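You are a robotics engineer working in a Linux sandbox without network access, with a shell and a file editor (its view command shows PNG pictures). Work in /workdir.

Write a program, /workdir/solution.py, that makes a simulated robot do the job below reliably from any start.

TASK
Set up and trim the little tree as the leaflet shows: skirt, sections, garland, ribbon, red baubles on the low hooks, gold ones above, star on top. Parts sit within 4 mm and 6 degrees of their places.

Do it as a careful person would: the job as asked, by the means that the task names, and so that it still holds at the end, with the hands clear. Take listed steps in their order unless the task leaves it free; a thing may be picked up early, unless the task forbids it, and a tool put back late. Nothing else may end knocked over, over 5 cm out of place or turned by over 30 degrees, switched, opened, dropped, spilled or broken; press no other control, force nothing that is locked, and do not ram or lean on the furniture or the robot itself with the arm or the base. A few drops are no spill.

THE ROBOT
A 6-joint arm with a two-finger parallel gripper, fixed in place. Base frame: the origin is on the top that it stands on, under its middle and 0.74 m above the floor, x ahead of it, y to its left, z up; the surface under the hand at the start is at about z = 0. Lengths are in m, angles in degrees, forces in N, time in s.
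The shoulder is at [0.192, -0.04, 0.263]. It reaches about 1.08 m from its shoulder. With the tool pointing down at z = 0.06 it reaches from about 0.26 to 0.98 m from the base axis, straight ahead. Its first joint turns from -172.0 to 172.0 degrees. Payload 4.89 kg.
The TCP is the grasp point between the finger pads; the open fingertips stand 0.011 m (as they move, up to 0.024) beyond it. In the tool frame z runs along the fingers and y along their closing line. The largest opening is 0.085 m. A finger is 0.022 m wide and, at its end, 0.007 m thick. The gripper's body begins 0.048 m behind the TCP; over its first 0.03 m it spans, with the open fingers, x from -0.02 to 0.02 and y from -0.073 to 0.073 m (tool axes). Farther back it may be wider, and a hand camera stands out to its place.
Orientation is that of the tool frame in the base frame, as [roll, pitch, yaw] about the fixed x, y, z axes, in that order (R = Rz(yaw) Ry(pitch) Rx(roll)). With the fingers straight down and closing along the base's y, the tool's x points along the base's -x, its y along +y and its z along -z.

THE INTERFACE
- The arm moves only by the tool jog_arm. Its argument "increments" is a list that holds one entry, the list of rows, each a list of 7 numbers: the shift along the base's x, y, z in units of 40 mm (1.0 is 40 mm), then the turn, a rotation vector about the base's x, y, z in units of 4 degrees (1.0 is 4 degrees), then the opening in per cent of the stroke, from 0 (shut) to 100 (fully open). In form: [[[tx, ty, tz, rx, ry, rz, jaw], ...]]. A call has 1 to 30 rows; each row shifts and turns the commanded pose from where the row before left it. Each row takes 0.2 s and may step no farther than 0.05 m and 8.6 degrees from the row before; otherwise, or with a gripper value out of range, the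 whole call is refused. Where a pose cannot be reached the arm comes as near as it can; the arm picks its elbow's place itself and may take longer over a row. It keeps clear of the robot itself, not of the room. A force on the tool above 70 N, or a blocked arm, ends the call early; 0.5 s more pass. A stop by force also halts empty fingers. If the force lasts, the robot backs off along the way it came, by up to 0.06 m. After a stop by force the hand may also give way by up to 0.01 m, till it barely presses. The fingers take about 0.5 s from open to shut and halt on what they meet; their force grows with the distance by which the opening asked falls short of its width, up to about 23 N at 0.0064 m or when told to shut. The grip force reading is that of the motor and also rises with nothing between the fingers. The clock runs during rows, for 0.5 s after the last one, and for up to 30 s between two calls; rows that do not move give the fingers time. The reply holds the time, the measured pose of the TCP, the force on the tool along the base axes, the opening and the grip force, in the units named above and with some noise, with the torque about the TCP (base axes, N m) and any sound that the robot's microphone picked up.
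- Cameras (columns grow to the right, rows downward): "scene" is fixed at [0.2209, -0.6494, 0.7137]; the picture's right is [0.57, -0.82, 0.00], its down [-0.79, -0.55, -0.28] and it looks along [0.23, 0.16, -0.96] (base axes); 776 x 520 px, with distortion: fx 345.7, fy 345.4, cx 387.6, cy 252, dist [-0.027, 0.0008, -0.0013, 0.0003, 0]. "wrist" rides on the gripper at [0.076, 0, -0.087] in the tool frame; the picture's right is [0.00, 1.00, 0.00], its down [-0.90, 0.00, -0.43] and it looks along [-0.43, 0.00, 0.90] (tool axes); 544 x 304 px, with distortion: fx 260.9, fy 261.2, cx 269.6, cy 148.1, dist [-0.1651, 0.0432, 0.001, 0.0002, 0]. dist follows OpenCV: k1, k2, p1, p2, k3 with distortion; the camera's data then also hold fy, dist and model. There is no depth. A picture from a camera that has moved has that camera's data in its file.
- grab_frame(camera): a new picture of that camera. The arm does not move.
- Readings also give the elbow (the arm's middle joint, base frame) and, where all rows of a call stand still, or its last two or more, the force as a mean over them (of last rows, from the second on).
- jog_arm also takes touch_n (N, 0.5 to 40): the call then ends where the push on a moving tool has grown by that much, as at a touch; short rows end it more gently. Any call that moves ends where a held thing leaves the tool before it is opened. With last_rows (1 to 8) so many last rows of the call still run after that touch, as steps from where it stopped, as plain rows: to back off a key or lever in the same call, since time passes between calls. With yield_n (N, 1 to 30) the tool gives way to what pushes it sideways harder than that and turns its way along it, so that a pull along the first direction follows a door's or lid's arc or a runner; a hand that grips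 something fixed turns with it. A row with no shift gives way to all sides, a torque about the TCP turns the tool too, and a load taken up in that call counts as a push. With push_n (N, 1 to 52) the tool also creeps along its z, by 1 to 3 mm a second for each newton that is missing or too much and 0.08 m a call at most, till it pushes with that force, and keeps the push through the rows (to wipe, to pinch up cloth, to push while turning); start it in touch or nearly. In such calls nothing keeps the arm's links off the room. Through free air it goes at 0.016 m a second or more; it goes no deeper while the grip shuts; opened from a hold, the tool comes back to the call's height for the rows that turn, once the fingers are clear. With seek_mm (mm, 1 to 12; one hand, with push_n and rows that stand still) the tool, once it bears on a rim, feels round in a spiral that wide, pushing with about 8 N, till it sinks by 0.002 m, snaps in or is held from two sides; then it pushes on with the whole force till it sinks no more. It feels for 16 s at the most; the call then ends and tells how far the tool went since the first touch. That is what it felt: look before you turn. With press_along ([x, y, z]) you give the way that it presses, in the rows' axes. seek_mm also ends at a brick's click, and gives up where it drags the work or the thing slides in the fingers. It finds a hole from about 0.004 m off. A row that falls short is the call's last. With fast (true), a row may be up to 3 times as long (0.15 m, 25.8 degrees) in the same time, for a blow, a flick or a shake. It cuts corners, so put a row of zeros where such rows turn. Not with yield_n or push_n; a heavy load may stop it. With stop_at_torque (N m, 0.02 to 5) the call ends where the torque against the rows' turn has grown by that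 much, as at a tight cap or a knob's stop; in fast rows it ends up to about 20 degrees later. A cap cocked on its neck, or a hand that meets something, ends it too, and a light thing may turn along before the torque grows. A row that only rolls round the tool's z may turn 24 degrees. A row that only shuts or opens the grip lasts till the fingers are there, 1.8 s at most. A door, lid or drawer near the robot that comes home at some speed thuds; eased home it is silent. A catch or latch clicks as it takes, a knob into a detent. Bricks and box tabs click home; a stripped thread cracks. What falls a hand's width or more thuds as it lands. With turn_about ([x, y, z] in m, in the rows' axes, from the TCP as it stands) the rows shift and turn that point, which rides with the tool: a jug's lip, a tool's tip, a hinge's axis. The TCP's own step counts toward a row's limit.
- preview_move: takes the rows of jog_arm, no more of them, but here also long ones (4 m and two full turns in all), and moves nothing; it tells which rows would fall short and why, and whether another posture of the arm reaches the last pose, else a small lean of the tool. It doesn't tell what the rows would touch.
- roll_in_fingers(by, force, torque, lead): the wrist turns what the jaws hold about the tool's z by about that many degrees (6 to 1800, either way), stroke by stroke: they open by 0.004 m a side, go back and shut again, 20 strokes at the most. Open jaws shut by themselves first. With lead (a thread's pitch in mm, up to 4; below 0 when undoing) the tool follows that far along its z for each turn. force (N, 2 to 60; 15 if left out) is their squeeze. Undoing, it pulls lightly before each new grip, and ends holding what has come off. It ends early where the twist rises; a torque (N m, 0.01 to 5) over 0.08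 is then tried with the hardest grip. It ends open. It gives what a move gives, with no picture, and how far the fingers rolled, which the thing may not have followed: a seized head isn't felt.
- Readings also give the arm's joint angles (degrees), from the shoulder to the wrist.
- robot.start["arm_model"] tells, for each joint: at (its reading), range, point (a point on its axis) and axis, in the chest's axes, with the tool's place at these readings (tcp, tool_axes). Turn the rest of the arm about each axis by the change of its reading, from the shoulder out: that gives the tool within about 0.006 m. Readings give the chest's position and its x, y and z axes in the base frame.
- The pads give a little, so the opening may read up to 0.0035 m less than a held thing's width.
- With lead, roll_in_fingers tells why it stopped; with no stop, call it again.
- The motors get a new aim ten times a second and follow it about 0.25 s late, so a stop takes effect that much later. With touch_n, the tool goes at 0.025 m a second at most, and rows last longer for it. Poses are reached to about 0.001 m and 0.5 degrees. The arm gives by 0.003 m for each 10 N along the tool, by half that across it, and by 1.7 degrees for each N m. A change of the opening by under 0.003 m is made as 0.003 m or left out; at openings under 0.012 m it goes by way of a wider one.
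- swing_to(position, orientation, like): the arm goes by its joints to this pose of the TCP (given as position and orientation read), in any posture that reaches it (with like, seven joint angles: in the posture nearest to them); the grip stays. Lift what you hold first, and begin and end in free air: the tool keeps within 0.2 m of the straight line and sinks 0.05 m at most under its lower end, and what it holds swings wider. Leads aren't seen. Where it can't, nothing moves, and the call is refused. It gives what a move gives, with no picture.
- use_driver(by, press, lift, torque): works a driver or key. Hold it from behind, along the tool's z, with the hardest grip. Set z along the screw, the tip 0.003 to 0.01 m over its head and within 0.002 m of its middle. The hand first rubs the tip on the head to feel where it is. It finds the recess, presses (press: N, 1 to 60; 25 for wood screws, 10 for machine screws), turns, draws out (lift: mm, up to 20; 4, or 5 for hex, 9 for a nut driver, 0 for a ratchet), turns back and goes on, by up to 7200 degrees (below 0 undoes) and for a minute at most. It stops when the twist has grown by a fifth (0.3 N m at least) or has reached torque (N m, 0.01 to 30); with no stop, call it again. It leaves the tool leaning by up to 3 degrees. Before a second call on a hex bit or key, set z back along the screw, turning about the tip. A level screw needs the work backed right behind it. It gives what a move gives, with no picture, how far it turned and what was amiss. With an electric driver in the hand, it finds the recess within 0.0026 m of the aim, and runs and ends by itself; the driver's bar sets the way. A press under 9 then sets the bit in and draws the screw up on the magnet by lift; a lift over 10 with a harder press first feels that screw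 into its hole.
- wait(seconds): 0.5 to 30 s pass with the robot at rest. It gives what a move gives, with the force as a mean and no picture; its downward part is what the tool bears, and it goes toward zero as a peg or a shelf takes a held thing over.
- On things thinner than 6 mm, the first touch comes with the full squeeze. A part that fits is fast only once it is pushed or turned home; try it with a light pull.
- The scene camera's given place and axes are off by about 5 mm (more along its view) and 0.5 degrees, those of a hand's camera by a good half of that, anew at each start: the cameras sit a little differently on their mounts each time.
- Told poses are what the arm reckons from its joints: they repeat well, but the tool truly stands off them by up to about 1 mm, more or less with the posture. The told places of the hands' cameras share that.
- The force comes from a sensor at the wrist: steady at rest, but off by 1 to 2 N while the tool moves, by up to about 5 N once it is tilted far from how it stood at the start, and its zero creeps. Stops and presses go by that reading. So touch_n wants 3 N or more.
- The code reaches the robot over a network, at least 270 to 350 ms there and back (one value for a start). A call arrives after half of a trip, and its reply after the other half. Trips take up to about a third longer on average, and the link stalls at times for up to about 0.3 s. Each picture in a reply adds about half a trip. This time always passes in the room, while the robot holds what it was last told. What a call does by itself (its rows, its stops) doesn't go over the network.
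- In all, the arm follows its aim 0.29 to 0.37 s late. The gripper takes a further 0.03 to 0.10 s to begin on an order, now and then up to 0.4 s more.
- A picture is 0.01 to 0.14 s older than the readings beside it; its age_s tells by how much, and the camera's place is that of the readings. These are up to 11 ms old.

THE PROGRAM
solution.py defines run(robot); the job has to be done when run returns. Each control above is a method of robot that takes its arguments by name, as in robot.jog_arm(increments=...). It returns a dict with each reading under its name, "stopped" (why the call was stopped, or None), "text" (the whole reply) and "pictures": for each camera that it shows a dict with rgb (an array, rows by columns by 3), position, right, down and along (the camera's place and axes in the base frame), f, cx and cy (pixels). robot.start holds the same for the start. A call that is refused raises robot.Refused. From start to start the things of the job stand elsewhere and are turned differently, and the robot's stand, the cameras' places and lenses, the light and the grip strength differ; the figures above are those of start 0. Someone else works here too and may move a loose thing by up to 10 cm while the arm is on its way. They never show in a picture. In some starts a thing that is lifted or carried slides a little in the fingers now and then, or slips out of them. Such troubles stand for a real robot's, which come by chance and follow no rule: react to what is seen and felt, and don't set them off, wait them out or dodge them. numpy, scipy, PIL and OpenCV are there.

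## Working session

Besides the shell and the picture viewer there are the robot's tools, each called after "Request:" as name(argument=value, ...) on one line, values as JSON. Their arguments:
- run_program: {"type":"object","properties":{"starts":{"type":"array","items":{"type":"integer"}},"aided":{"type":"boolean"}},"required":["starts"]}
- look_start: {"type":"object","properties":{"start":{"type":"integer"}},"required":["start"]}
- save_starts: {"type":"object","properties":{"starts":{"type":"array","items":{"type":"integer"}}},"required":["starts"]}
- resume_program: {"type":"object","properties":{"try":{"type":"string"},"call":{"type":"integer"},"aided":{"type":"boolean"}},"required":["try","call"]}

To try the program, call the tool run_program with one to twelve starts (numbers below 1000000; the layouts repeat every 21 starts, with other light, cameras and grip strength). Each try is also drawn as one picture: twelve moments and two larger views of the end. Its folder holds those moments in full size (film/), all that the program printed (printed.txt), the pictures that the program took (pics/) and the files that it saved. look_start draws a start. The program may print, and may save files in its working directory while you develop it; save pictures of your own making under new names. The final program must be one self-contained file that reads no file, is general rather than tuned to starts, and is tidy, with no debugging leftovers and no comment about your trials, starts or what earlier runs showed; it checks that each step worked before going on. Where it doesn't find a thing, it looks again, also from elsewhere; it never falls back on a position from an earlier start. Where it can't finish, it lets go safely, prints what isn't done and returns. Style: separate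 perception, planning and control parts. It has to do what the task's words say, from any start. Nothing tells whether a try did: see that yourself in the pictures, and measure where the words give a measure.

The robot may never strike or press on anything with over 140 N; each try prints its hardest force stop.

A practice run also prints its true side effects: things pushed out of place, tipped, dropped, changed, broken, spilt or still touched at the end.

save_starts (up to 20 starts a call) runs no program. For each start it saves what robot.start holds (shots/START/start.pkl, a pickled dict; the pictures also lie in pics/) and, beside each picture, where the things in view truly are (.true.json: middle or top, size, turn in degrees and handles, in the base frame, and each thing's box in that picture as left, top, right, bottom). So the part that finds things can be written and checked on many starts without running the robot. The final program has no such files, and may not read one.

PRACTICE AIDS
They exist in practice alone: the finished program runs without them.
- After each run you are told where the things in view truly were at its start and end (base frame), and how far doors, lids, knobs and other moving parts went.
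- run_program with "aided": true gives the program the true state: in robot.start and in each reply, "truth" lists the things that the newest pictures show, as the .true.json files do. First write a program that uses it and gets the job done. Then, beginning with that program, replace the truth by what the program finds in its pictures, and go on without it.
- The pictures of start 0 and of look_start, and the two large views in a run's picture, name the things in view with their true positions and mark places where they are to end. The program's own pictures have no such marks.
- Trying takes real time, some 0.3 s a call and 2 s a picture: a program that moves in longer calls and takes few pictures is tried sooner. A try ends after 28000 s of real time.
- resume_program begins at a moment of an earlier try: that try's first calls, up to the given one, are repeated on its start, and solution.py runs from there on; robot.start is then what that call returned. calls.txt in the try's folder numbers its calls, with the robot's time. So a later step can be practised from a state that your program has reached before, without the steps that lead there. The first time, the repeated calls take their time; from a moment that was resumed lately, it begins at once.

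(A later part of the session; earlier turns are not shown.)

```bash
cd /workdir && cat src/30_plan.py src/35_grips.py
```

```text
# ======================================================================================
# Planning
# ======================================================================================

def solve_arm(p, R):
    """Joint angles and link points for many hand poses; NaN where a pose is out of reach."""
    z = R[:, :, 2]
    wrist = p - TOOL_LENGTH * z
    w = wrist - SHOULDER
    with np.errstate(invalid="ignore"):
        q1 = np.arctan2(w[:, 1], w[:, 0]) - np.arcsin(WRIST_OFFSET / np.hypot(w[:, 0], w[:, 1]))
        out, side = heading(np.degrees(q1)), heading(np.degrees(q1) + 90)
        q5 = np.arccos(np.sum(z * side, 1))
        slope = np.arctan2(np.sum(z * out, 1), z[:, 2]) % (2 * np.pi) - np.pi / 2
        link = np.sin(slope)[:, None] * out + np.cos(slope)[:, None] * UP
        reach, rise = np.sum((w - WRIST_LINK * link) * out, 1), (w - WRIST_LINK * link)[:, 2]
        q3 = np.arccos((reach ** 2 + rise ** 2 - UPPER_ARM ** 2 - FOREARM ** 2) / (2 * UPPER_ARM * FOREARM))
    q2 = np.arctan2(reach, rise) - np.arctan2(FOREARM * np.sin(q3), UPPER_ARM + FOREARM * np.cos(q3))
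    q6 = np.arctan2(np.sum(np.cross(-link, R[:, :, 0]) * z, 1), np.sum(-link * R[:, :, 0], 1))
    angles = np.degrees(np.stack([q1, q2, q3, q2 + q3 - slope + np.pi / 2, q5, q6], 1))
    elbow = SHOULDER + UPPER_ARM * (np.sin(q2)[:, None] * out + np.cos(q2)[:, None] * UP)
    return angles, (wrist, link, side, elbow)


def arm_spheres(wrist, link, side, elbow):
    """Spheres (poses, spheres, 4) round the wrist links, and round the forearm and upper arm."""
    def chain(a, b, r0, r1, n):
        t = np.linspace(0, 1, n)[None, :, None]
        return np.concatenate([a[:, None] * (1 - t) + b[:, None] * t,
                               np.broadcast_to(r0 + (r1 - r0) * t, (len(a), n, 1))], 2)
    knee = wrist - WRIST_LINK * link
    near = [chain(wrist, knee - 0.02 * link, 0.044, 0.044, 4), chain(knee, knee - 0.15 * side, 0.044, 0.044, 5)]
    far = [chain(knee - 0.127 * side, elbow, 0.042, 0.052, 11),
           chain(elbow + 0.14 * side, SHOULDER + 0.14 * side, 0.062, 0.066, 9)]
    return np.concatenate(near, 1), np.concatenate(far, 1)


def hand_spheres(gap):
    """Spheres in the tool frame round the fingers, and round the rest of the hand."""
    g, tip = gap / 2, fingertip(gap)
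    fingers, body = [], []
    for s in (-1, 1):
        for x in (-1, 1):
            fingers += [(0.0078 * x, s * (g + 0.0035), tip - 0.003 - 0.009 * k, 0.0036) for k in range(4)]
            fingers += [(0.004 * x, s * (g + 0.008), tip - back, 0.0047) for back in (0.012, 0.022, 0.032)]
            fingers += [(0.011 * x, s * (g + 0.008), tip - 0.046, 0.0085),
                        (0.005 * x, s * (g + 0.024), tip - 0.048, 0.008)]
        joint, driver = np.array([g + 0.024, tip - 0.048]), np.array([0.061, -0.072 - 0.25 * g])
        for t in (0.33, 0.67, 1.0):
            y, z = joint + t * (driver - joint)
            body.append((0, s * y, z, 0.012))
        body += [(0, s * 0.018, -0.07, 0.022), (0, s * 0.018, -0.09, 0.025),
                 (-0.042, s * 0.008, -0.094, 0.016), (-0.042, s * 0.008, -0.11, 0.016)]
    body += [(0, 0, -z, 0.04) for z in np.arange(0.13, 0.28, 0.028)]
    body += [(0.082, 0, -0.099, 0.021), (0.055, 0, -0.115, 0.014)]
    return np.array(fingers), np.array(body)


def part_spheres(kind):
    """Spheres in a part's own frame that cover it while it is carried."""
    shape, spheres = KINDS[kind], []
    for r0, z0, r1, z1, thick in shape.outline:
        for t in (0.0, 0.5, 1.0):
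            r, z = r0 + t * (r1 - r0), z0 + t * (z1 - z0)
            spheres += [(*(r * heading(a) + z * UP), thick) for a in np.linspace(0, 360, 1 + int(r * 200), False)]
    return np.array(spheres + part_extras(kind))


@cache
def part_extras(kind):
    """Spheres round those features of a part that are not round about its axis."""
    shape = KINDS[kind]
    if shape.hook:
        wire = ((shape.hook - 0.008, 0.008), (shape.hook, HOOK_NOTCH_Z), (shape.hook + 0.011, 0.011))
        return [(*(r * heading(a) + z * UP), 0.003) for a in (0, 90, 180, 270) for r, z in wire]
    if kind in BAUBLES:
        return [(LOOP_RADIUS * np.cos(a), 0, LOOP_Z + LOOP_RADIUS * np.sin(a), 0.002) for a in np.arange(8) * np.pi / 4]
    if kind == "star":
        return [(r * np.sin(a), 0, STAR_CENTRE + r * np.cos(a), thick)
                for a in np.arange(5) * 2 * np.pi / 5 for r, thick in ((0.028, 0.002), (0.017, 0.005))]
    return []


class Obstacles:
    """Distances, up to FAR, from spheres to the table, the robot's stand, the leaflet, the tray and the parts."""
    FAR = 0.05

    def __init__(self, parts, tray=None, leaflet=None, ground=0.0):
        self.ground = ground
        self.boxes = [(upright([0.015, -0.04, 0.083]), np.array([0.141, 0.176, 0.023]))]
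        if tray is not None:
            self.boxes.append((tray.raised(TRAY_HALF[2]), TRAY_HALF))
        if leaflet is not None:
            sheet = leaflet @ Frame(np.zeros(3), turn([0, -LEAFLET_LEAN, 0])) @ upright([-0.02, 0, LEAFLET_HEIGHT / 2])
            self.boxes.append((sheet, np.array([0.025, LEAFLET_WIDTH / 2 + 0.005, LEAFLET_HEIGHT / 2 + 0.005])))
        self.posts = [(-0.09, -0.168, 0.026)]
        self.parts = [part for part in parts if part.frame is not None]

    def clearance(self, spheres):
        """Least distance for each pose, given spheres as (poses, spheres, 4)."""
        points, radii = spheres[..., :3].reshape(-1, 3), spheres[..., 3].ravel()
        best = points[:, 2].copy()
        for frame, half in self.boxes:
            d = np.abs((points - frame.p) @ frame.R) - half
            outside = np.maximum(d, 0)
            best = np.minimum(best, np.sqrt(np.einsum("ij,ij->i", outside, outside)) + np.minimum(d.max(1), 0))
        for x, y, radius in self.posts:
            best = np.minimum(best, np.hypot(points[:, 0] - x, points[:, 1] - y) - radius)
        room = np.minimum((best - radii).reshape(spheres.shape[:2]).min(1), self.FAR)
        return np.minimum.reduce([room] + [part_clearance(part, spheres) for part in self.parts])


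def part_clearance(part, spheres):
    """Least distance from one part for each pose, given spheres as (poses, spheres, 4)."""
    strokes, extras = np.array(part.shape.outline), np.array(part_extras(part.kind)).reshape(-1, 4)
    size = max(np.hypot(strokes[:, 0:4:2], strokes[:, 1:4:2]).max(), np.linalg.norm(extras[:, :3], axis=1).max(initial=0))
    offsets = spheres[..., :3] - part.frame.p
    near = np.einsum("nki,nki->nk", offsets, offsets) < (size + spheres[..., 3] + Obstacles.FAR) ** 2
    local = offsets[near] @ part.frame.R
    r, z = np.hypot(local[:, 0], local[:, 1]), local[:, 2]
    best = (pair_distances(local, extras[:, :3]) - extras[:, 3]).min(1, initial=1.0)
    for r0, z0, r1, z1, thick in strokes:
        dr, dz = r1 - r0, z1 - z0
        t = np.clip(((r - r0) * dr + (z - z0) * dz) / (dr * dr + dz * dz + 1e-12), 0, 1)
        best = np.minimum(best, np.hypot(r - r0 - t * dr, z - z0 - t * dz) - thick)
    distances = np.full(near.shape, Obstacles.FAR)
    distances[near] = best - spheres[..., 3][near]
    return distances.min(1)


def pair_distances(a, b):
    squares = np.sum(a * a, -1)[..., :, None] + np.sum(b * b, -1)[..., None, :] - 2 * a @ np.swapaxes(b, -1, -2)
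    return np.sqrt(np.maximum(squares, 0))


def stacked(poses):
    return np.array([f.p for f in poses]), np.array([f.R for f in poses])


def placed_spheres(spheres, p, R):
    centres = spheres[:, :3] @ np.swapaxes(R, 1, 2) + p[:, None]
    return np.concatenate([centres, np.broadcast_to(spheres[:, 3:], (len(p), len(spheres), 1))], 2)


def clearances(poses, gap, obstacles, load=None):
    """For each hand pose the least distance of robot and load from everything; -1 if out of reach."""
    p, R = stacked(poses)
    angles, links = solve_arm(p, R)
    good = np.all((angles > JOINT_LOW) & (angles < JOINT_HIGH), 1)
    result = np.full(len(poses), -1.0)
    if not good.any():
        return result
    p, R = p[good], R[good]
    near, far = arm_spheres(*(link[good] for link in links))
    tips, body = hand_spheres(gap)
    hand = placed_spheres(np.vstack([body, tips] + ([] if load is None else [load])), p, R)
    column = np.broadcast_to([[*SHOULDER[:2], z, 0.075] for z in (0.12, 0.17, 0.22, 0.28)], (len(p), 4, 4))
    own = np.concatenate([far, column], 1)
    bulk = np.delete(hand, np.s_[len(body):len(body) + len(tips)], 1)
    to_self = pair_distances(bulk[..., :3], own[..., :3]) - bulk[..., 3:] - own[:, None, :, 3]
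    arm_margin = 0.01
    result[good] = np.minimum.reduce([obstacles.clearance(hand), (hand[..., 2] - hand[..., 3]).min(1) - obstacles.ground,
                                      obstacles.clearance(np.concatenate([near, far], 1)) - arm_margin,
                                      to_self.min((1, 2)) - arm_margin])
    return result


def straight(a, b, step=0.01, angle=3.0):
    """Poses along the straight way from a (left out) to b."""
    spin_by = Rotation.from_matrix(b.R @ a.R.T).as_rotvec(degrees=True)
    n = int(np.ceil(max(np.linalg.norm(b.p - a.p) / step, np.linalg.norm(spin_by) / angle, 1)))
    t = np.arange(1, n + 1)[:, None] / n
    return [Frame(p, R @ a.R) for p, R in zip(a.p + t * (b.p - a.p), turn(t * spin_by))]


def polar(pose):
    """A hand pose as radius, azimuth, height, yaw from the azimuth, lean and roll."""
    yaw, lean, roll = hand_angles(pose)
    wrist = pose.p - TOOL_LENGTH * pose.R[:, 2] - SHOULDER
    forbidden = bearing(wrist) - np.degrees(np.arcsin(min(1, WRIST_OFFSET / np.hypot(*wrist[:2]))))
    azimuth = bearing(pose.p - SHOULDER)
    return np.array([np.hypot(*(pose.p - SHOULDER)[:2]), azimuth, pose.p[2],
                     (yaw - forbidden) % 360 + forbidden - azimuth, lean, roll])


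def polar_way(nodes):
    steps = []
    for a, b in zip(nodes, nodes[1:]):
        d = np.abs(b - a)
        length = np.linalg.norm([d[0], np.radians(d[1]) * max(a[0], b[0]), d[2]])
        n = int(np.ceil(max(length / 0.012, (d[1] + d[3]) / 6, d[4] / 5, d[5] / 5)))
        steps += [a + (b - a) * k / n for k in range(1, n + 1)]
    radius, azimuth, z, yaw, lean, roll = np.array(steps or nodes).T
    points = SHOULDER * [1, 1, 0] + radius[:, None] * heading(azimuth) + z[:, None] * UP
    return [Frame(p, R) for p, R in zip(points, hand_turns(azimuth + yaw, lean, roll))]


def candidate_ways(start, goal):
    """Nodes of ways from start to goal, the shortest first. They rise, swing wide or sidestep at their ends."""
    a, b = polar(start), polar(goal)
    heights = [0.0] + [z for z in np.arange(0.08, 0.56, 0.04) if z > min(a[2], b[2])]
    rng = np.random.default_rng(0)

    def nodes(first, last, height, radius):
        over = [first.copy(), first.copy(), last.copy(), last.copy()]
        for k, node in enumerate(over):
            node[2] = max(node[2], height)
            if radius and k in (1, 2):
                node[0] = radius
        return np.array([a, first, *over, last, b])

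    def sidestep(pose):
        if rng.random() < 0.5:
            return polar(pose.backed(rng.choice([0.0, 0.0, 0.03, 0.06, 0.1])))
        return polar(pose.shifted(rng.uniform(0.02, 0.09) * heading(rng.uniform(0, 360)) + rng.uniform(0, 0.02) * UP))

    def length(way):
        return np.linalg.norm(np.diff(way, axis=0)[:, :3] * [1, np.radians(a[0] + b[0]) / 2, 1], axis=1).sum()

    ways = [nodes(a, b, height, radius) for height in heights for radius in (0, 0.55)]
    ways += [nodes(sidestep(start), sidestep(goal), rng.choice(heights), rng.choice([0, 0, 0, 0.35, 0.42, 0.55, 0.7]))
             for _ in range(400)]
    return sorted(ways, key=length)


def plan_way(start, goal, gap, obstacles, load=None):
    """A clear way for the hand, going over or round things where it must; None if there is none."""
    ends = clearances([start, goal], gap, obstacles, load)

    def lack(way):
        """By how much the way comes too near to things; it may be as near as its ends are, close to them."""
        points = np.array([pose.p for pose in way])
        wanted = np.minimum(*[max(room, -0.01) - 0.002 + 0.12 * np.linalg.norm(points - end.p, axis=1)
                              for room, end in zip(ends, (start, goal))])
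        room = clearances(way, gap, obstacles, load)
        short = np.minimum(wanted, 0.025) - room
        return np.inf if np.any((short > 0) & (room < 0)) else short.max()

    best, least = None, np.inf
    for nodes in candidate_ways(start, goal):
        way = polar_way(nodes)[:-1] + [goal]
        angles, _ = solve_arm(*stacked([start] + way))
        if not np.all(np.abs(np.diff(angles, axis=0)) < 25) or lack(way[::4]) >= least:
            continue
        short = lack(way)
        if short <= 0:
            return way
        if short < least:
            best, least = way, short
    return best


def viewing_poses(target, distance, obstacles, yaws, leans):
    """Clear hand poses from which the camera sees the target above the fingers."""
    sight = CAMERA_AT + distance * turn([0, 6, 0]) @ CAMERA_LOOKS
    poses = [hand_pose(target, yaw, lean) for yaw in yaws for lean in leans]
    poses = [pose.shifted(-pose.R @ sight) for pose in poses]
    return [pose for pose, room in zip(poses, clearances(poses, STROKE, obstacles)) if room > 0.015]


def effort(a, b):
    """Roughly how far the hand has to go between two poses, in metres."""
    d = polar(b) - polar(a)
    return float(np.linalg.norm(b.p - a.p) + 0.002 * (abs(d[1] + d[3]) + abs(d[4]) + abs(d[5])))


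@dataclass(frozen=True)
class Grip:
    hand: Frame        # the hand in the frame of the resting part
    held: Frame        # the part in the frame of the hand, once lifted
    width: float
    opening: float     # before the grip
    release: float     # opening that lets it go
    cost: float


def pinch(point, yaw, lean, width, depth=0.0):
    """The hand with its fingertips this deep past a point."""
    return hand_pose(point, yaw, lean).backed(fingertip(width) - depth)


@cache
def grips_for(kind):
    """The ways to take a part that stands upright."""
    grips, around = [], np.arange(0.0, 360.0, 15.0)

    def add(hand, width, opening, release, cost, settled=Frame(np.zeros(3))):
        grips.append(Grip(hand, hand.inverse() @ settled, width, opening, release, cost))

    def dip(lean):
        return 0.011 * abs(np.sin(np.radians(lean)))

    if kind == "skirt" or kind in SECTIONS:
        lowest, width, leans = {"skirt": (0.029, 0.033, (0, 15, -15)), "large": (0.056, 0.019, (0, 15, 25, 35, -20)),
                                "middle": (0.050, 0.019, (0, 15, 25, -20)), "small": (0.076, 0.010, (0, 20, -20))}[kind]
        for lean in leans:
            for yaw in around:
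                add(pinch((lowest + dip(lean)) * UP, yaw, lean, width), width, width + 0.024, width + 0.018,
                    0.006 * abs(lean) + 0.1 * (lean < 0))
    elif kind in RINGS:
        radius, width, slope = (0.065, 0.010, 0.0) if kind == "garland" else (0.047, 0.003, RIBBON_SLOPE)
        for lean in (0, -15, 15, -25, 25, -35, 35, -45, 45):
            for yaw in around:
                point = radius * heading(yaw) + (0.002 if kind == "garland" else 0.004) * UP
                hinge = radius * heading(yaw) + 0.009 * UP
                settled = upright(hinge) @ Frame(np.zeros(3), turn(slope * heading(yaw + 90))) @ upright(-hinge)
                for side in (90, -90):
                    add(pinch(point + dip(lean) * UP, yaw + side, lean, width), width, width + 0.02, width + 0.011,
                        (0.03 if kind == "garland" else 0.004) * abs(lean), settled)
    elif kind in BAUBLES:
        for lean in (26, 33, 41, 49, -26, -33, -41, -49, -57, -65):
            for askew in (0, -15, 15, -30, 30, -45, 45):
                for side in (90, -90):
                    add(pinch(BALL_RADIUS * UP, side + askew, lean, 0.028, 0.005), 0.028, 0.0345, 0.037,
                        0.01 * abs(askew) + 0.3 * (lean < 0) + 0.004 * abs(abs(lean) - 35))
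    else:
        for lean in (0, 15, 30, 45, -15, -30, -45, -60):
            for yaw in (0, 180):
                add(pinch((0.006 + dip(lean)) * UP, yaw, lean, 0.018), 0.018, 0.034, 0.03, 0.004 * abs(lean - 20))
        for lean in (-65, -75):
            for yaw in (90, -90):
                add(pinch(0.0125 * UP, yaw, lean, 0.018, 0.003), 0.018, 0.028, 0.026, 1.0)
    return grips


def hook_notch(section, k):
    """The notch of a section's hook, and the level direction in which the hook points."""
    return section.frame(section.shape.hook * heading(90 * k) + HOOK_NOTCH_Z * UP), heading(section.frame.yaw + 90 * k)


def hanging_entries(section, k):
    """Ways of a bauble on to a hook: its loop goes over the tip, inwards, and down into the notch."""
    notch, out = hook_notch(section, k)
    tip = notch + HOOK_TIP_OUT * out + (HOOK_TIP_Z - HOOK_NOTCH_Z) * UP
    centres = [tip + 0.018 * out, tip + 0.002 * out, notch + 0.001 * UP, notch - 0.007 * UP]
    return [[upright(c - LOOP_Z * UP, bearing(out) + side) for c in centres] for side in (90, -90)]


def stacking_entries(kind, tree):
    """Ways of a part down the tree's axis, one for each turn that it may have there."""
    shape = KINDS[kind]
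    above, rest = (0.075, 0.005) if kind in RINGS else (shape.sleeve + (0.035 if kind == "skirt" else 0.012), 0.0)
    yaws = np.arange(0, 360, min(shape.period, 90) or 15)
    return [[tree @ upright((shape.seat + z) * UP, yaw) for z in (above, (above + rest) / 2, rest)] for yaw in yaws]


APPROACH = 0.045


def risk(room):
    """What a clearance costs: nothing when it is ample, without limit when things overlap."""
    return np.where(room < -0.003, np.inf, 2 * np.exp(-np.maximum(room, -0.003) / 0.004) + np.exp(-np.abs(room) / 0.02))


def leaving_poses(kind, hand):
    """The way on which the hand takes a part from where it rests."""
    if kind in BAUBLES:
        return [hand.raised(0.009), hand.raised(0.009).backed(0.025)]
    return [hand.raised(0.008), hand.raised(0.03 if kind == "star" else 0.02)]


def placing_poses(entry, held):
    """The hand's way in with a part, and its way out again."""
    hands = [frame @ held.inverse() for frame in entry]
    return hands + [hands[-1].backed(APPROACH / 2), hands[-1].backed(APPROACH)]


def rooms(groups, gap, obstacles, spots=(), loads=None):
    """The least clearance in each of several equally long groups of hand poses.

    Column 0 is that from the obstacles; one more column follows for each of the parts in spots.
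    """
    poses = [pose for group in groups for pose in group]
    columns = [clearances(poses, gap, obstacles)]
    if spots:
        hand = placed_spheres(np.vstack(hand_spheres(gap)), *stacked(poses))
        columns += [part_clearance(spot, hand) for spot in spots]
    least = np.stack(columns, 1).reshape(len(groups), -1, len(columns)).min(1)
    if loads is not None:
        least = np.minimum(least, np.stack([obstacles.clearance(loads)] + [part_clearance(s, loads) for s in spots], 1))
    return least


def taking_rooms(part, grips, obstacles, spots=()):
    hands = [part.frame @ grip.hand for grip in grips]
    groups = [[hand.backed(APPROACH), hand.backed(APPROACH / 2), hand] + leaving_poses(part.kind, hand) for hand in hands]
    loads = placed_spheres(part_spheres(part.kind), *stacked([g[-1] @ grip.held for g, grip in zip(groups, grips)]))
    return rooms(groups, grips[0].opening, obstacles, spots, loads)


def placing_costs(entries, held, release, obstacles):
    return risk(rooms([placing_poses(entry, held) for entry in entries], release, obstacles)[:, 0])


def rank_grips(part, entries, obstacles, count=6):
    """The best grips for a part: the hand is clear both where it takes it and where it sets it."""
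    grips = grips_for(part.kind)
    costs = risk(taking_rooms(part, grips, obstacles)[:, 0]) + [grip.cost for grip in grips]
    ranked = []
    for k in np.argsort(costs):
        if np.isinf(costs[k]) or (len(ranked) >= count and costs[k] > ranked[count - 1][0]):
            break
        cost = costs[k] + placing_costs(entries, grips[k].held, grips[k].release, obstacles).min()
        if np.isfinite(cost):
            ranked = sorted(ranked + [(cost, grips[k])], key=lambda item: item[0])
    return [grip for _, grip in ranked[:count]]


def plan_hanging(baubles, section, hooks, obstacles):
    """The cost and the best order of (bauble, hook) pairs. The obstacles leave these baubles out."""
    grips = grips_for(baubles[0].kind)
    entries = [hanging_entries(section, k) for k in hooks]
    spots = baubles + [Part("", baubles[0].kind, pair[0][-1]) for pair in entries]
    taking = [taking_rooms(bauble, grips, obstacles, spots) for bauble in baubles]
    hanging = [rooms([placing_poses(pair[int(grip.hand.R[1, 2] < 0)], grip.held)[::2] for grip in grips],
                     grips[0].release, obstacles, spots) for pair in entries]
    own = np.array([grip.cost for grip in grips])

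    @cache
    def best(left, free):
        if not left or not free:
            return 0.0, ()
        options = []
        for b in left:
            present = [0] + [1 + k for k in left - {b}] + [1 + len(baubles) + k for k in range(len(hooks)) if k not in free]
            for h in free:
                cost = np.min(own + risk(taking[b][:, present].min(1)) + risk(hanging[h][:, present].min(1)))
                later, order = best(left - {b}, free - {h})
                options.append((1.001 * min(cost, 50.0) + later, ((b, h),) + order))
        return min(options)

    cost, order = best(frozenset(range(len(baubles))), frozenset(range(len(hooks))))
    return cost, [(baubles[b], hooks[h]) for b, h in order]


def trimming_cost(tree, parts, tray, leaflet):
    """How hard it will be to hang all baubles on the tree if it stands and is turned like this."""
    built = {kind: Part(kind, kind, tree.raised(KINDS[kind].seat)) for kind in ("skirt",) + SECTIONS + RINGS}
    total = 0.0
    for kind, waiting in (("red", ("gold", "star")), ("gold", ("star",))):
        others = list(built.values()) + [part for part in parts if part.kind in waiting]
        if kind == "gold":
            others += [Part("", "red", hanging_entries(built["large"], k)[0][-1]) for k in range(4)]
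        baubles = [part for part in parts if part.kind == kind and part.frame is not None]
        if baubles:
            total += plan_hanging(baubles, built[TIER[kind]], range(4), Obstacles(others, tray, leaflet))[0]
    return total
```

```bash
cd /workdir && cat src/40_arm.py dev/a2.py dev/lib.py dev/mk.sh
```

```text
# ======================================================================================
# Control
# ======================================================================================

class Failure(Exception):
    """A step did not work as planned."""


class Arm:
    """Turns ways and grips into the robot's calls and keeps its newest readings."""

    def __init__(self, robot):
        self.robot = robot
        self.reading = robot.start
        self.opening = min(self.gap, STROKE)
        self.aim = self.pose

    @property
    def pose(self):
        R = Rotation.from_euler("xyz", self.reading["orientation"], degrees=True).as_matrix()
        return Frame(np.array(self.reading["position"], float), R)

    @property
    def gap(self):
        return float(self.reading["finger_gap"])

    @property
    def force(self):
        return np.array(self.reading["wrist_force"], float)

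    def rows(self, poses):
        rows = []
        for last, pose in zip([self.aim] + poses, poses):
            spin_by = Rotation.from_matrix(pose.R @ last.R.T).as_rotvec(degrees=True)
            rows.append([float(v) for v in (*((pose.p - last.p) / 0.04), *(spin_by / 4), 100 * self.opening / STROKE)])
        return rows

    def can_follow(self, poses):
        """Whether the robot itself finds all of these poses (30 at most) in reach, one after the other."""
        try:
            return "fall short" not in self.robot.preview_move(increments=[self.rows(poses)])["text"]
        except self.robot.Refused:
            return False

    def jog(self, poses, **options):
        """One row for each pose. Tells whether all rows ran."""
        rows = self.rows(poses)
        for first in range(0, len(rows), 30):
            self.reading = self.robot.jog_arm(increments=[rows[first:first + 30]], **options)
            if self.reading["stopped"]:
                self.aim = self.pose
                return False
        self.aim = poses[-1]
        return True

    def follow(self, way, step=0.04, angle=7.5):
        """Runs along a way, starting and stopping smoothly."""
        poses = [self.aim] + list(way)
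        turns = Rotation.from_matrix([f.R for f in poses])
        points = np.array([f.p for f in poses])
        cost = np.maximum(np.linalg.norm(np.diff(points, axis=0), axis=1) / step,
                          np.degrees((turns[1:] * turns[:-1].inv()).magnitude()) / angle) + 1e-6
        marks = np.concatenate([[0], np.cumsum(cost)])
        n = int(np.ceil(marks[-1] + 2))
        pace = np.minimum(np.minimum(np.arange(1, n + 1), np.arange(n, 0, -1)) / 3, 1)
        at = np.minimum(np.cumsum(pace) / pace.sum(), 1) * marks[-1]
        rows = [Frame(np.array([np.interp(s, marks, points[:, k]) for k in range(3)]), R)
                for s, R in zip(at, Slerp(marks, turns)(at).as_matrix())]
        return self.jog(rows + rows[-1:])

    def reckon(self):
        """In free air the measured pose is the commanded one: this takes out what has crept in."""
        self.aim = self.pose

    def move(self, pose, step=0.02):
        return self.follow([pose], step, 5.0)

    def feel(self, pose, force, step=0.0015):
        """Creeps straight to a pose. Tells whether it met something on the way."""
        way = straight(self.aim, pose, step)
        return not self.jog(way, touch_n=force)

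    def grip(self, opening):
        self.opening = float(np.clip(opening, 0, STROKE))
        self.jog([self.aim])

    def rest(self):
        """The force on the tool at rest."""
        self.reading = self.robot.wait(seconds=0.5)
        return self.force

    def picture(self, camera="wrist"):
        return self.robot.grab_frame(camera=camera)["pictures"][camera]

import pickle
_log=open('log.txt','w')
def print(*a): _log.write(' '.join(map(str,a))+'\n'); _log.flush()
np.set_printoptions(precision=4,suppress=True,linewidth=220)
ZC={'large':0.0465,'middle':0.0435,'small':0.0495,'garland':0.005,'red':0.028,'gold':0.028}
class Dev:
    def __init__(s, robot):
        s.arm = Arm(robot); s.n = 0; s.ground=0.25
        s.parts = {}; s.leaflet = None; s.tray = None; s.last=[]; s.held=None
        s.update(robot.start['truth'])
    def things(s):
        for t in s.last:
            ks = [k for k in KINDS if k in t['name'].split()]
            if ks: yield ks[0], t
    def update(s, T):
        s.last=T or []
        for k,t in s.things():
            if k in BAUBLES: continue
            f=upright(np.array(t['centre']) - ZC.get(k, t['size'][2]/2) * UP, t['yaw'])
            p=s.parts.setdefault(k, Part(k, k))
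            if p.frame is not None and p is not s.held and np.linalg.norm(p.frame.p-f.p)>0.004: print('   !! MOVED',k,p.frame.p,f.p,t['yaw'],t['tilt'],'t',s.arm.reading['t'])
            if p is not s.held: p.frame=f
        if s.tray is None and 'star' in s.parts:
            f = s.parts['star'].frame; s.tray = upright(f.p - f.R @ TRAY_STAR, f.yaw)
            for k in BAUBLES:
                for j, seat in enumerate(TRAY_SEATS[k]): s.parts[f'{k}{j+1}'] = Part(f'{k}{j+1}', k, s.tray @ upright(seat))
        for k,t in s.things():
            if k in BAUBLES and s.tray is not None:
                c=np.array(t['centre'])-0.028*UP; B=[p for p in s.parts.values() if p.kind==k and p is not s.held]
                p=min(B,key=lambda p:np.linalg.norm(p.frame.p-c)); d=np.linalg.norm(p.frame.p-c)
                if d<0.015 and not p.fitted:
                    if d>0.003 or t['tilt']>3: print('   !! NUDGED',p.name,round(d,4),t['tilt'])
                    p.frame=upright(c,t['yaw'])
    def snap(s, tag, held=None):
        r = s.arm.robot.grab_frame(camera='wrist'); d = dict(r['pictures']['wrist']); l = s.arm.reading
        d.update(truth=r.get('truth'), tcp=l['position'], ori=l['orientation'], gap=l['finger_gap'], held=None if held is None else (held.p,held.R),
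                 parts={n:(p.kind,p.frame.p,p.frame.R,p.fitted) for n,p in s.parts.items()})
        s.n += 1; pickle.dump(d, open(f'p{s.n:03d}_{tag}.pkl', 'wb')); s.update(r.get('truth'))
    def show(s, tag, part, frame):
        c=frame(ZC.get(part.kind,{'skirt':0.022,'ribbon':0.009,'star':0.039}.get(part.kind))*UP)
        T=sorted([t for k,t in s.things() if k==part.kind],key=lambda t:np.linalg.norm(t['centre']-c))
        if not T: print('  ',tag,'unseen'); return
        t=T[0]; print('  ',tag,'off',np.round(1000*(t['centre']-c)),'yaw',round(wrap(t['yaw']-frame.yaw,part.shape.period or 360)),'tilt',t['tilt'],'exp',round(frame.tilt),'gap',s.arm.gap)
        return t
    def say(s, tag):
        l = s.arm.reading
        print('  ',tag, 't', l['t'], l['position'], 'F', l['wrist_force'], 'gap', l['finger_gap'], [x[:60] for x in l['text'].split('\n')[9:] if 'chest' not in x and 'joints allow' not in x])
    def obs(s, *skip):
        return Obstacles([p for p in s.parts.values() if p not in skip], s.tray, s.leaflet, s.ground)
    def travel(s, goal, load=None):
        way = plan_way(s.arm.pose, goal, max(s.arm.gap,s.arm.opening), s.obs(s.held), load)
        if way is None: raise Failure('no way')
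        if not s.arm.follow(way): s.say('!! STOPPED'); s.snap('stopped'); raise Failure('stopped')
        if np.linalg.norm(s.arm.pose.p - goal.p) > 0.0015: s.say('!! short '+str(s.arm.pose.p - goal.p)); s.arm.reckon(); s.arm.move(goal)
        s.arm.reckon()
    def view(s, tag, target, distance, yaw, lean):
        P=viewing_poses(np.array(target), distance, s.obs(), yaw+np.arange(-180,180,15), np.arange(-30,41,10))
        if not P: print('!! no view',tag); return
        g=min(P,key=lambda f:abs(wrap(f.yaw-yaw))+2*abs(hand_angles(f)[1]-lean)); s.travel(g); s.snap(tag)

def load_of(kind, in_hand):
    sp = part_spheres(kind); sp[:, :3] = in_hand(sp[:, :3]); return sp

def survey(d):
    arm=d.arm
    arm.move(arm.pose.raised(max(0,0.37-arm.pose.p[2])),0.04)
    for y in (-0.8,-0.45,-0.1): d.view('survey',[0.33,y,0],0.48,180,-10)
    for y in (-0.55,-0.75): d.view('leaflet',[0.05,y,0.08],0.5,0,15)
    d.ground=0; d.leaflet=upright([0.12,-0.72,0])
    st=d.parts['stand'].frame.p
    for yaw in (0,90,180,-120): d.view('calib',st,0.25,yaw,0)

def fit(d,part,E):
    for k in range(3):
        try: return fit1(d,part,E)
        except Failure as e:
            arm=d.arm; print('   !! RETRY',e); d.held=None; arm.reckon(); arm.grip(0.04); arm.move(arm.pose.raised(0.03)); at=arm.pose.p*[1,1,0]
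            d.view('lost',at,0.42,arm.pose.yaw,-10)
            print('   ',[(t['centre'],t['yaw'],t['tilt']) for kk,t in d.things() if kk==part.kind])
            T=[t for kk,t in d.things() if kk==part.kind]
            if part.kind in BAUBLES or not T or (T[0]['tilt']>3 and not (part.kind=='garland' and T[0]['tilt']>177)): raise
    raise Failure('gave up')
def fit1(d,part,E):
    arm=d.arm; print(part.name,'t',arm.reading['t'])
    for attempt in range(3):
        G=rank_grips(part,E,d.obs(part))
        if not G: raise Failure('no grip')
        f0=part.frame
        for g in G:
            hand=part.frame@g.hand
            way=plan_way(arm.pose,hand.backed(APPROACH),g.opening,d.obs())
            if way is None: print('   no way'); continue
            sub=[way[int(i)] for i in np.linspace(0,len(way)-1,20)]
            if arm.can_follow(sub+[hand.backed(0.02),hand]+leaving_poses(part.kind,hand)): break
            print('   preview refused',np.round(hand_angles(hand)))
        print('   grip',np.round(hand_angles(hand)),np.round(hand_angles(g.hand)))
        arm.opening=g.opening
        far=hand.backed(0.11)
        if clearances([far],g.opening,d.obs())[0]>0.005: d.travel(far); d.snap(part.name+'_far')
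        if np.linalg.norm(part.frame.p-f0.p)>0.004: continue
        d.travel(hand.backed(APPROACH)); d.snap(part.name+'_pre')
        if np.linalg.norm(part.frame.p-f0.p)<0.004: break
    hand=part.frame@g.hand
    arm.move(hand.backed(0.02))
    if arm.feel(hand,5): d.say('!! touch on approach')
    arm.grip(0); d.held=part; held=g.held
    if not arm.follow(leaving_poses(part.kind,hand),0.01): d.say('!! stopped lifting')
    arm.reckon(); d.snap(part.name+'_held',held); d.show('held',part,arm.pose@held)
    if arm.gap<0.5*g.width: d.say('!! empty'); raise Failure('empty')
    costs=placing_costs(E,held,g.release,d.obs(part))+[0.1*effort(arm.pose,e[0]@held.inverse()) for e in E]
    e=E[int(np.argmin(costs))]; H=[f@held.inverse() for f in e]
    d.travel(H[0],load_of(part.kind,held)); d.snap(part.name+'_over',held); d.show('over',part,arm.pose@held)
    if part.kind in BAUBLES:
        arm.follow(H[1:],0.004); d.say('threaded'); d.snap(part.name+'_low',held); d.show('low',part,arm.pose@held)
    elif part.kind in RINGS:
        arm.move(H[-1].raised(0.01),0.01); hit=arm.feel(H[-1],4); d.say('low'); d.snap(part.name+'_low',held); d.show('low',part,arm.pose@held)
    else:
        arm.move(H[-1].raised(part.shape.sleeve+0.004),0.005); hit=arm.feel(H[-1].raised(-0.006),6); d.say(f'seat {arm.pose.p[2]-H[-1].p[2]:.4f}')
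    arm.grip(g.release); arm.move(arm.aim.backed(APPROACH),0.008); arm.reckon()
    part.frame=e[-1].raised(-0.005 if part.kind in RINGS else 0); part.fitted=True
    d.snap(part.name+'_done'); d.held=None; d.show('done',part,part.frame)

def run(robot):
    d = Dev(robot); arm = d.arm; P = d.parts
    try:
        survey(d)
        C={y:trimming_cost(upright(P['stand'].frame.p*[1,1,0],y),P.values(),d.tray,d.leaflet) for y in np.arange(0,90,10.)}
        yaw=min(C,key=C.get); print('yaw',yaw)
        free={'red':[0,1,2,3],'gold':[0,1,2,3]}
        for nm in ['skirt','large','garland','middle','ribbon','small']+['red']*4+['gold']*4+['star']:
            tree=upright(P['stand'].frame.p*[1,1,0],yaw)
            if nm in BAUBLES:
                sec=Part('',TIER[nm],tree.raised(KINDS[TIER[nm]].seat))
                B=[p for p in P.values() if p.kind==nm and not p.fitted]
                p,k=plan_hanging(B,sec,free[nm],d.obs(*B))[1][0]; free[nm].remove(k)
                fit(d,p,hanging_entries(sec,k))
            else: fit(d,P[nm],stacking_entries(nm,tree))
            if nm in ('skirt','large','garland','middle','ribbon','small'): d.view(nm+'_check',P[nm].frame.p,0.27,arm.pose.yaw,10)
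        for y in (0,120): d.view('end',tree.p+0.13*UP,0.36,y,20)
    except Failure as e:
        print('FAILED',e); d.held=None; arm.reckon(); arm.move(arm.pose.raised(0.03)); d.view('fail',arm.pose.p*[1,1,0],0.4,arm.pose.yaw,-10)
import glob
_src=''.join(open(f).read() for f in sorted(glob.glob('/workdir/src/*.py')))
exec(compile(_src,'/workdir/dev/_all.py','exec'))
open('/workdir/dev/_all.py','w').write(_src)
np.set_printoptions(precision=4,suppress=True,linewidth=200)
import json,pickle
def truth_parts(T):
    P={}; n={'red':0,'gold':0}
    for t in T:
        nm=t['name']
        if 'holder' in nm: continue
        k=[k for k in ('stand','skirt','large','middle','small','garland','ribbon','star','red','gold') if k in nm.split()][0]
        c=np.array(t['centre']); kind=k
        z={'large':0.0465,'middle':0.0435,'small':0.0495,'garland':0.005}.get(k,t['size'][2]/2)
        if k in n: n[k]+=1; k=k+' '+str(n[k])
        P[k]=Part(k,kind,upright(c-z*UP,t['yaw']))
    return P
def layout(i):
    T=json.load(open(f'/workdir/shots/{i}/pics/000_scene.true.json'))['things']
    P=truth_parts(T); s=P['star'].frame
    tray=upright(s.p-s.R@TRAY_STAR,s.yaw)
    P={k:v for k,v in P.items() if v.kind not in BAUBLES}
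    for kind in BAUBLES:
        for j,seat in enumerate(TRAY_SEATS[kind]):
            nm=f'{kind} {j+1}'; P[nm]=Part(nm,kind,tray@upright(seat))
    return P,tray
#!/bin/bash
cd /workdir; cat src/*.py "$@" > solution.py; python3 -m py_compile solution.py
```

```bash
cd /workdir && cat dev/sheet.py dev/rect.py dev/t_plan.py; ls runs/011_start1 | head -150 | tr '\n' ' '; ls runs/013_start0 | wc -l; ls start0/pics
```

```text
import sys, pickle, cv2, numpy as np, glob
def load(f):
    return pickle.load(open(f,'rb'))['rgb'][:,:,::-1].copy() if f.endswith('pkl') else cv2.imread(f)
def sheet(files, out, cols=2, scale=1.5, flip=False, gamma=1.0, crop=None):
    ims=[]
    for f in files:
        im=load(f) if isinstance(f,str) else f
        if crop: im=im[crop[1]:crop[3],crop[0]:crop[2]]
        if flip: im=im[::-1,::-1]
        im=(255*(im/255.)**gamma).astype(np.uint8)
        im=cv2.resize(im,None,fx=scale,fy=scale,interpolation=cv2.INTER_CUBIC)
        if isinstance(f,str): cv2.putText(im,f.split('/')[-1][:-4],(4,14),0,0.5,(255,255,0),1)
        ims.append(im)
    h=max(i.shape[0] for i in ims); w=max(i.shape[1] for i in ims)
    ims=[cv2.copyMakeBorder(i,0,h-i.shape[0],0,w-i.shape[1],0) for i in ims]
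    while len(ims)%cols: ims.append(ims[0]*0)
    cv2.imwrite(out,np.vstack([np.hstack(ims[k:k+cols]) for k in range(0,len(ims),cols)]))
if __name__=='__main__':
    import argparse
    ap=argparse.ArgumentParser(); ap.add_argument('files',nargs='+'); ap.add_argument('-o',default='view/a.png'); ap.add_argument('-c',type=int,default=2); ap.add_argument('-s',type=float,default=1.5); ap.add_argument('-f',action='store_true'); ap.add_argument('-g',type=float,default=1.0); ap.add_argument('--crop',type=int,nargs=4)
    a=ap.parse_args(); sheet(a.files,a.o,a.c,a.s,a.f,a.g,a.crop)
import numpy as np, cv2, pickle
def proj(p, X):
    d=np.asarray(X)-p['position']; z=d@p['along']; x=d@p['right']/z; y=d@p['down']/z
    k1,k2,p1,p2,k3=p['dist']; r2=x*x+y*y; s=1+k1*r2+k2*r2*r2
    return np.stack([p['f']*(x*s+2*p1*x*y+p2*(r2+2*x*x))+p['cx'], p['fy']*(y*s+p1*(r2+2*y*y)+2*p2*x*y)+p['cy']],-1)
def plane(p,o,ex,ey,xr,yr,res=0.0002,gamma=0.7,grid=0.01):
    xs=np.arange(xr[0],xr[1],res); ys=np.arange(yr[1],yr[0],-res)
    X=np.asarray(o)+xs[None,:,None]*np.asarray(ex)+ys[:,None,None]*np.asarray(ey)
    uv=proj(p,X).astype(np.float32)
    im=cv2.remap(p['rgb'][:,:,::-1].copy(),uv[...,0],uv[...,1],cv2.INTER_CUBIC)
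    im=(255*(im/255.)**gamma).astype(np.uint8); ov=im.copy()
    for x in np.arange(np.ceil(xr[0]/grid)*grid,xr[1],grid):
        c=int(round((x-xr[0])/res)); cv2.line(ov,(c,0),(c,im.shape[0]),(255,255,0),1); cv2.putText(im,f'{x*1000:.0f}',(c+2,12),0,0.35,(255,0,0),1); cv2.putText(ov,f'{x*1000:.0f}',(c+2,12),0,0.35,(255,0,0),1)
    for y in np.arange(np.ceil(yr[0]/grid)*grid,yr[1],grid):
        r=int(round((yr[1]-y)/res)); cv2.line(ov,(0,r),(im.shape[1],r),(255,255,0),1); cv2.putText(im,f'{y*1000:.0f}',(2,r-2),0,0.35,(0,0,255),1); cv2.putText(ov,f'{y*1000:.0f}',(2,r-2),0,0.35,(0,0,255),1)
    return cv2.addWeighted(im,0.7,ov,0.3,0)
def side(p,c,w,zr,ex=None,**k):
    if ex is None:
        d=np.array([*c[:2],0])-[*p['position'][:2],0]; d/=np.linalg.norm(d); ex=np.cross(d,[0,0,1])
    return plane(p,[c[0],c[1],0],ex,[0,0,1],(-w,w) if np.isscalar(w) else w,zr,**k)
def L(f): return pickle.load(open(f,'rb'))
def hs(ims):
    h=max(i.shape[0] for i in ims); return np.hstack([cv2.copyMakeBorder(i,0,h-i.shape[0],0,4,0) for i in ims])
def vs(ims):
    w=max(i.shape[1] for i in ims); return np.vstack([cv2.copyMakeBorder(i,0,4,0,w-i.shape[1],0) for i in ims])
def ray(p,u,v):
    K=np.array([[p['f'],0,p['cx']],[0,p['fy'],p['cy']],[0,0,1]])
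    x,y=cv2.undistortPoints(np.array([[[u,v]]],float),K,np.array(p['dist']))[0,0]
    d=p['right']*x+p['down']*y+p['along']; return d/np.linalg.norm(d)
def tri(obs):
    A=0;b=0
    for p,u,v in obs:
        d=ray(p,u,v); M=np.eye(3)-np.outer(d,d); A=A+M; b=b+M@p['position']
    return np.linalg.solve(A,b)
exec(open('/workdir/dev/lib.py').read())
import time,sys
for i in map(int,sys.argv[1:]):
    t=time.time(); P,tray=layout(i); leaf=upright([0.11,-0.76,0])
    C={y:trimming_cost(upright(P['stand'].frame.p*[1,1,0],y),P.values(),tray,leaf) for y in np.arange(0,90,10.)}
    yaw=min(C,key=C.get); tree=upright(P['stand'].frame.p*[1,1,0],yaw)
    out=[f'{i} yaw {yaw} {np.round(list(C.values())).astype(int)} ({time.time()-t:.0f}s)']
    free={'red':[0,1,2,3],'gold':[0,1,2,3]}
    for nm in ['skirt','large','garland','middle','ribbon','small']+['red']*4+['gold']*4+['star']:
        if nm in BAUBLES:
            B=[p for p in P.values() if p.kind==nm and not p.fitted]
            p,k=plan_hanging(B,P[TIER[nm]],free[nm],Obstacles([q for q in P.values() if q not in B],tray,leaf))[1][0]
            free[nm].remove(k); E=hanging_entries(P[TIER[nm]],k); tag=f'{p.name[0]}{p.name[-1]}>{k}'
        else: p=P[nm]; E=stacking_entries(p.kind,tree); tag=nm[:3]
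        ob=Obstacles([q for q in P.values() if q is not p],tray,leaf)
        r=rank_grips(p,E,ob)
        if r:
            g=r[0]; h=p.frame@g.hand; a=taking_rooms(p,[g],ob)[0,0]; b=rooms([placing_poses(e,g.held) for e in E],g.release,ob).max()
            ang=hand_angles(g.hand if p.kind in BAUBLES+('star',) else h)
            if p.kind in BAUBLES+('star','ribbon'): out.append(f'{tag} {ang[0]:.0f}/{ang[1]:.0f} {a*1000:.0f},{b*1000:.0f}')
        else: out.append(tag+' NONE')
        p.frame=E[0][-1] if p.kind in BAUBLES else tree@upright(p.shape.seat*UP); p.fitted=True
    print('|'.join(out),f'{time.time()-t:.0f}s',flush=True)
calls.txt film film.png p001_survey.pkl p002_survey.pkl p003_survey.pkl p004_leaflet.pkl p005_leaflet.pkl p006_calib.pkl p007_calib.pkl p008_calib.pkl p009_calib.pkl p010_skirt_far.pkl p011_skirt_pre.pkl p012_skirt_held.pkl p013_skirt_over.pkl p014_skirt_done.pkl p015_skirt_check.pkl p016_large_far.pkl p017_large_pre.pkl p018_large_held.pkl p019_large_over.pkl p020_large_done.pkl p021_large_check.pkl p022_garland_far.pkl p023_garland_pre.pkl p024_garland_held.pkl p025_garland_over.pkl p026_garland_low.pkl p027_garland_done.pkl p028_garland_check.pkl p029_middle_far.pkl p030_middle_pre.pkl p031_middle_held.pkl p032_middle_over.pkl p033_middle_done.pkl p034_middle_check.pkl p035_ribbon_far.pkl p036_ribbon_pre.pkl p037_ribbon_held.pkl p038_ribbon_over.pkl p039_ribbon_low.pkl p040_ribbon_done.pkl p041_ribbon_check.pkl p042_small_far.pkl p043_small_pre.pkl p044_small_held.pkl p045_small_over.pkl p046_small_done.pkl p047_small_check.pkl p048_red1_pre.pkl p049_red1_held.pkl p050_red1_over.pkl p051_red1_low.pkl p052_red1_done.pkl p053_red2_pre.pkl p054_red2_held.pkl p055_red2_over.pkl p056_red2_low.pkl p057_red2_done.pkl p058_red3_far.pkl p059_red3_pre.pkl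 p060_red3_held.pkl p061_red3_over.pkl p062_red3_low.pkl p063_red3_done.pkl p064_red4_far.pkl p065_red4_pre.pkl p066_red4_held.pkl p067_red4_over.pkl p068_red4_low.pkl p069_red4_done.pkl p070_gold3_far.pkl p071_gold3_pre.pkl p072_gold3_held.pkl p073_gold3_over.pkl p074_gold3_low.pkl p075_gold3_done.pkl p076_gold4_far.pkl p077_gold4_pre.pkl p078_gold4_held.pkl p079_gold4_over.pkl p080_gold4_low.pkl p081_gold4_done.pkl p082_gold1_far.pkl p083_gold1_pre.pkl p084_gold1_held.pkl p085_gold1_over.pkl p086_gold1_low.pkl p087_gold1_done.pkl p088_gold2_far.pkl p089_gold2_pre.pkl p090_gold2_held.pkl p091_gold2_over.pkl p092_gold2_low.pkl p093_gold2_done.pkl p094_star_far.pkl p095_star_pre.pkl p096_star_held.pkl p097_star_over.pkl p098_star_done.pkl p099_end.pkl p100_end.pkl pics printed.txt solution.py 114
000_scene.json
000_scene.png
000_wrist.json
000_wrist.png
```

View /workdir/start0/pics/000_scene.png

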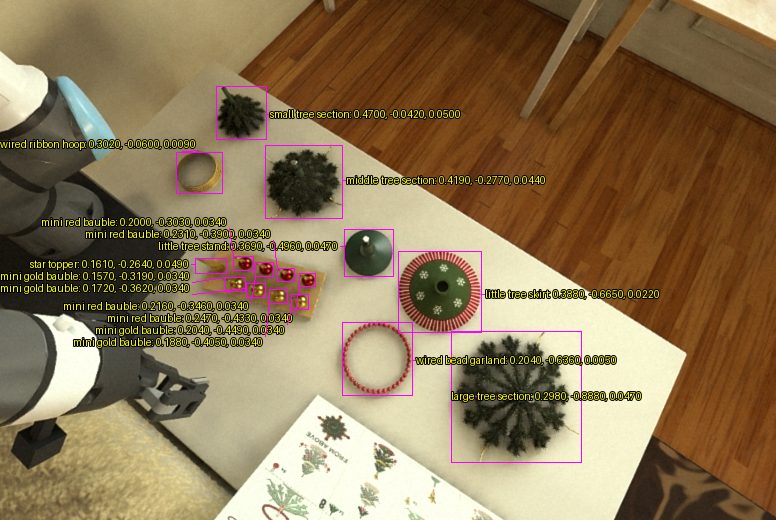

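```bash
cd /workdir && python3 dev/sheet.py runs/011_start1/p00[1-9]*.pkl runs/013_start4/p00[1-3]*.pkl -c 3 -s 1.1
```

```text
(no output)
```

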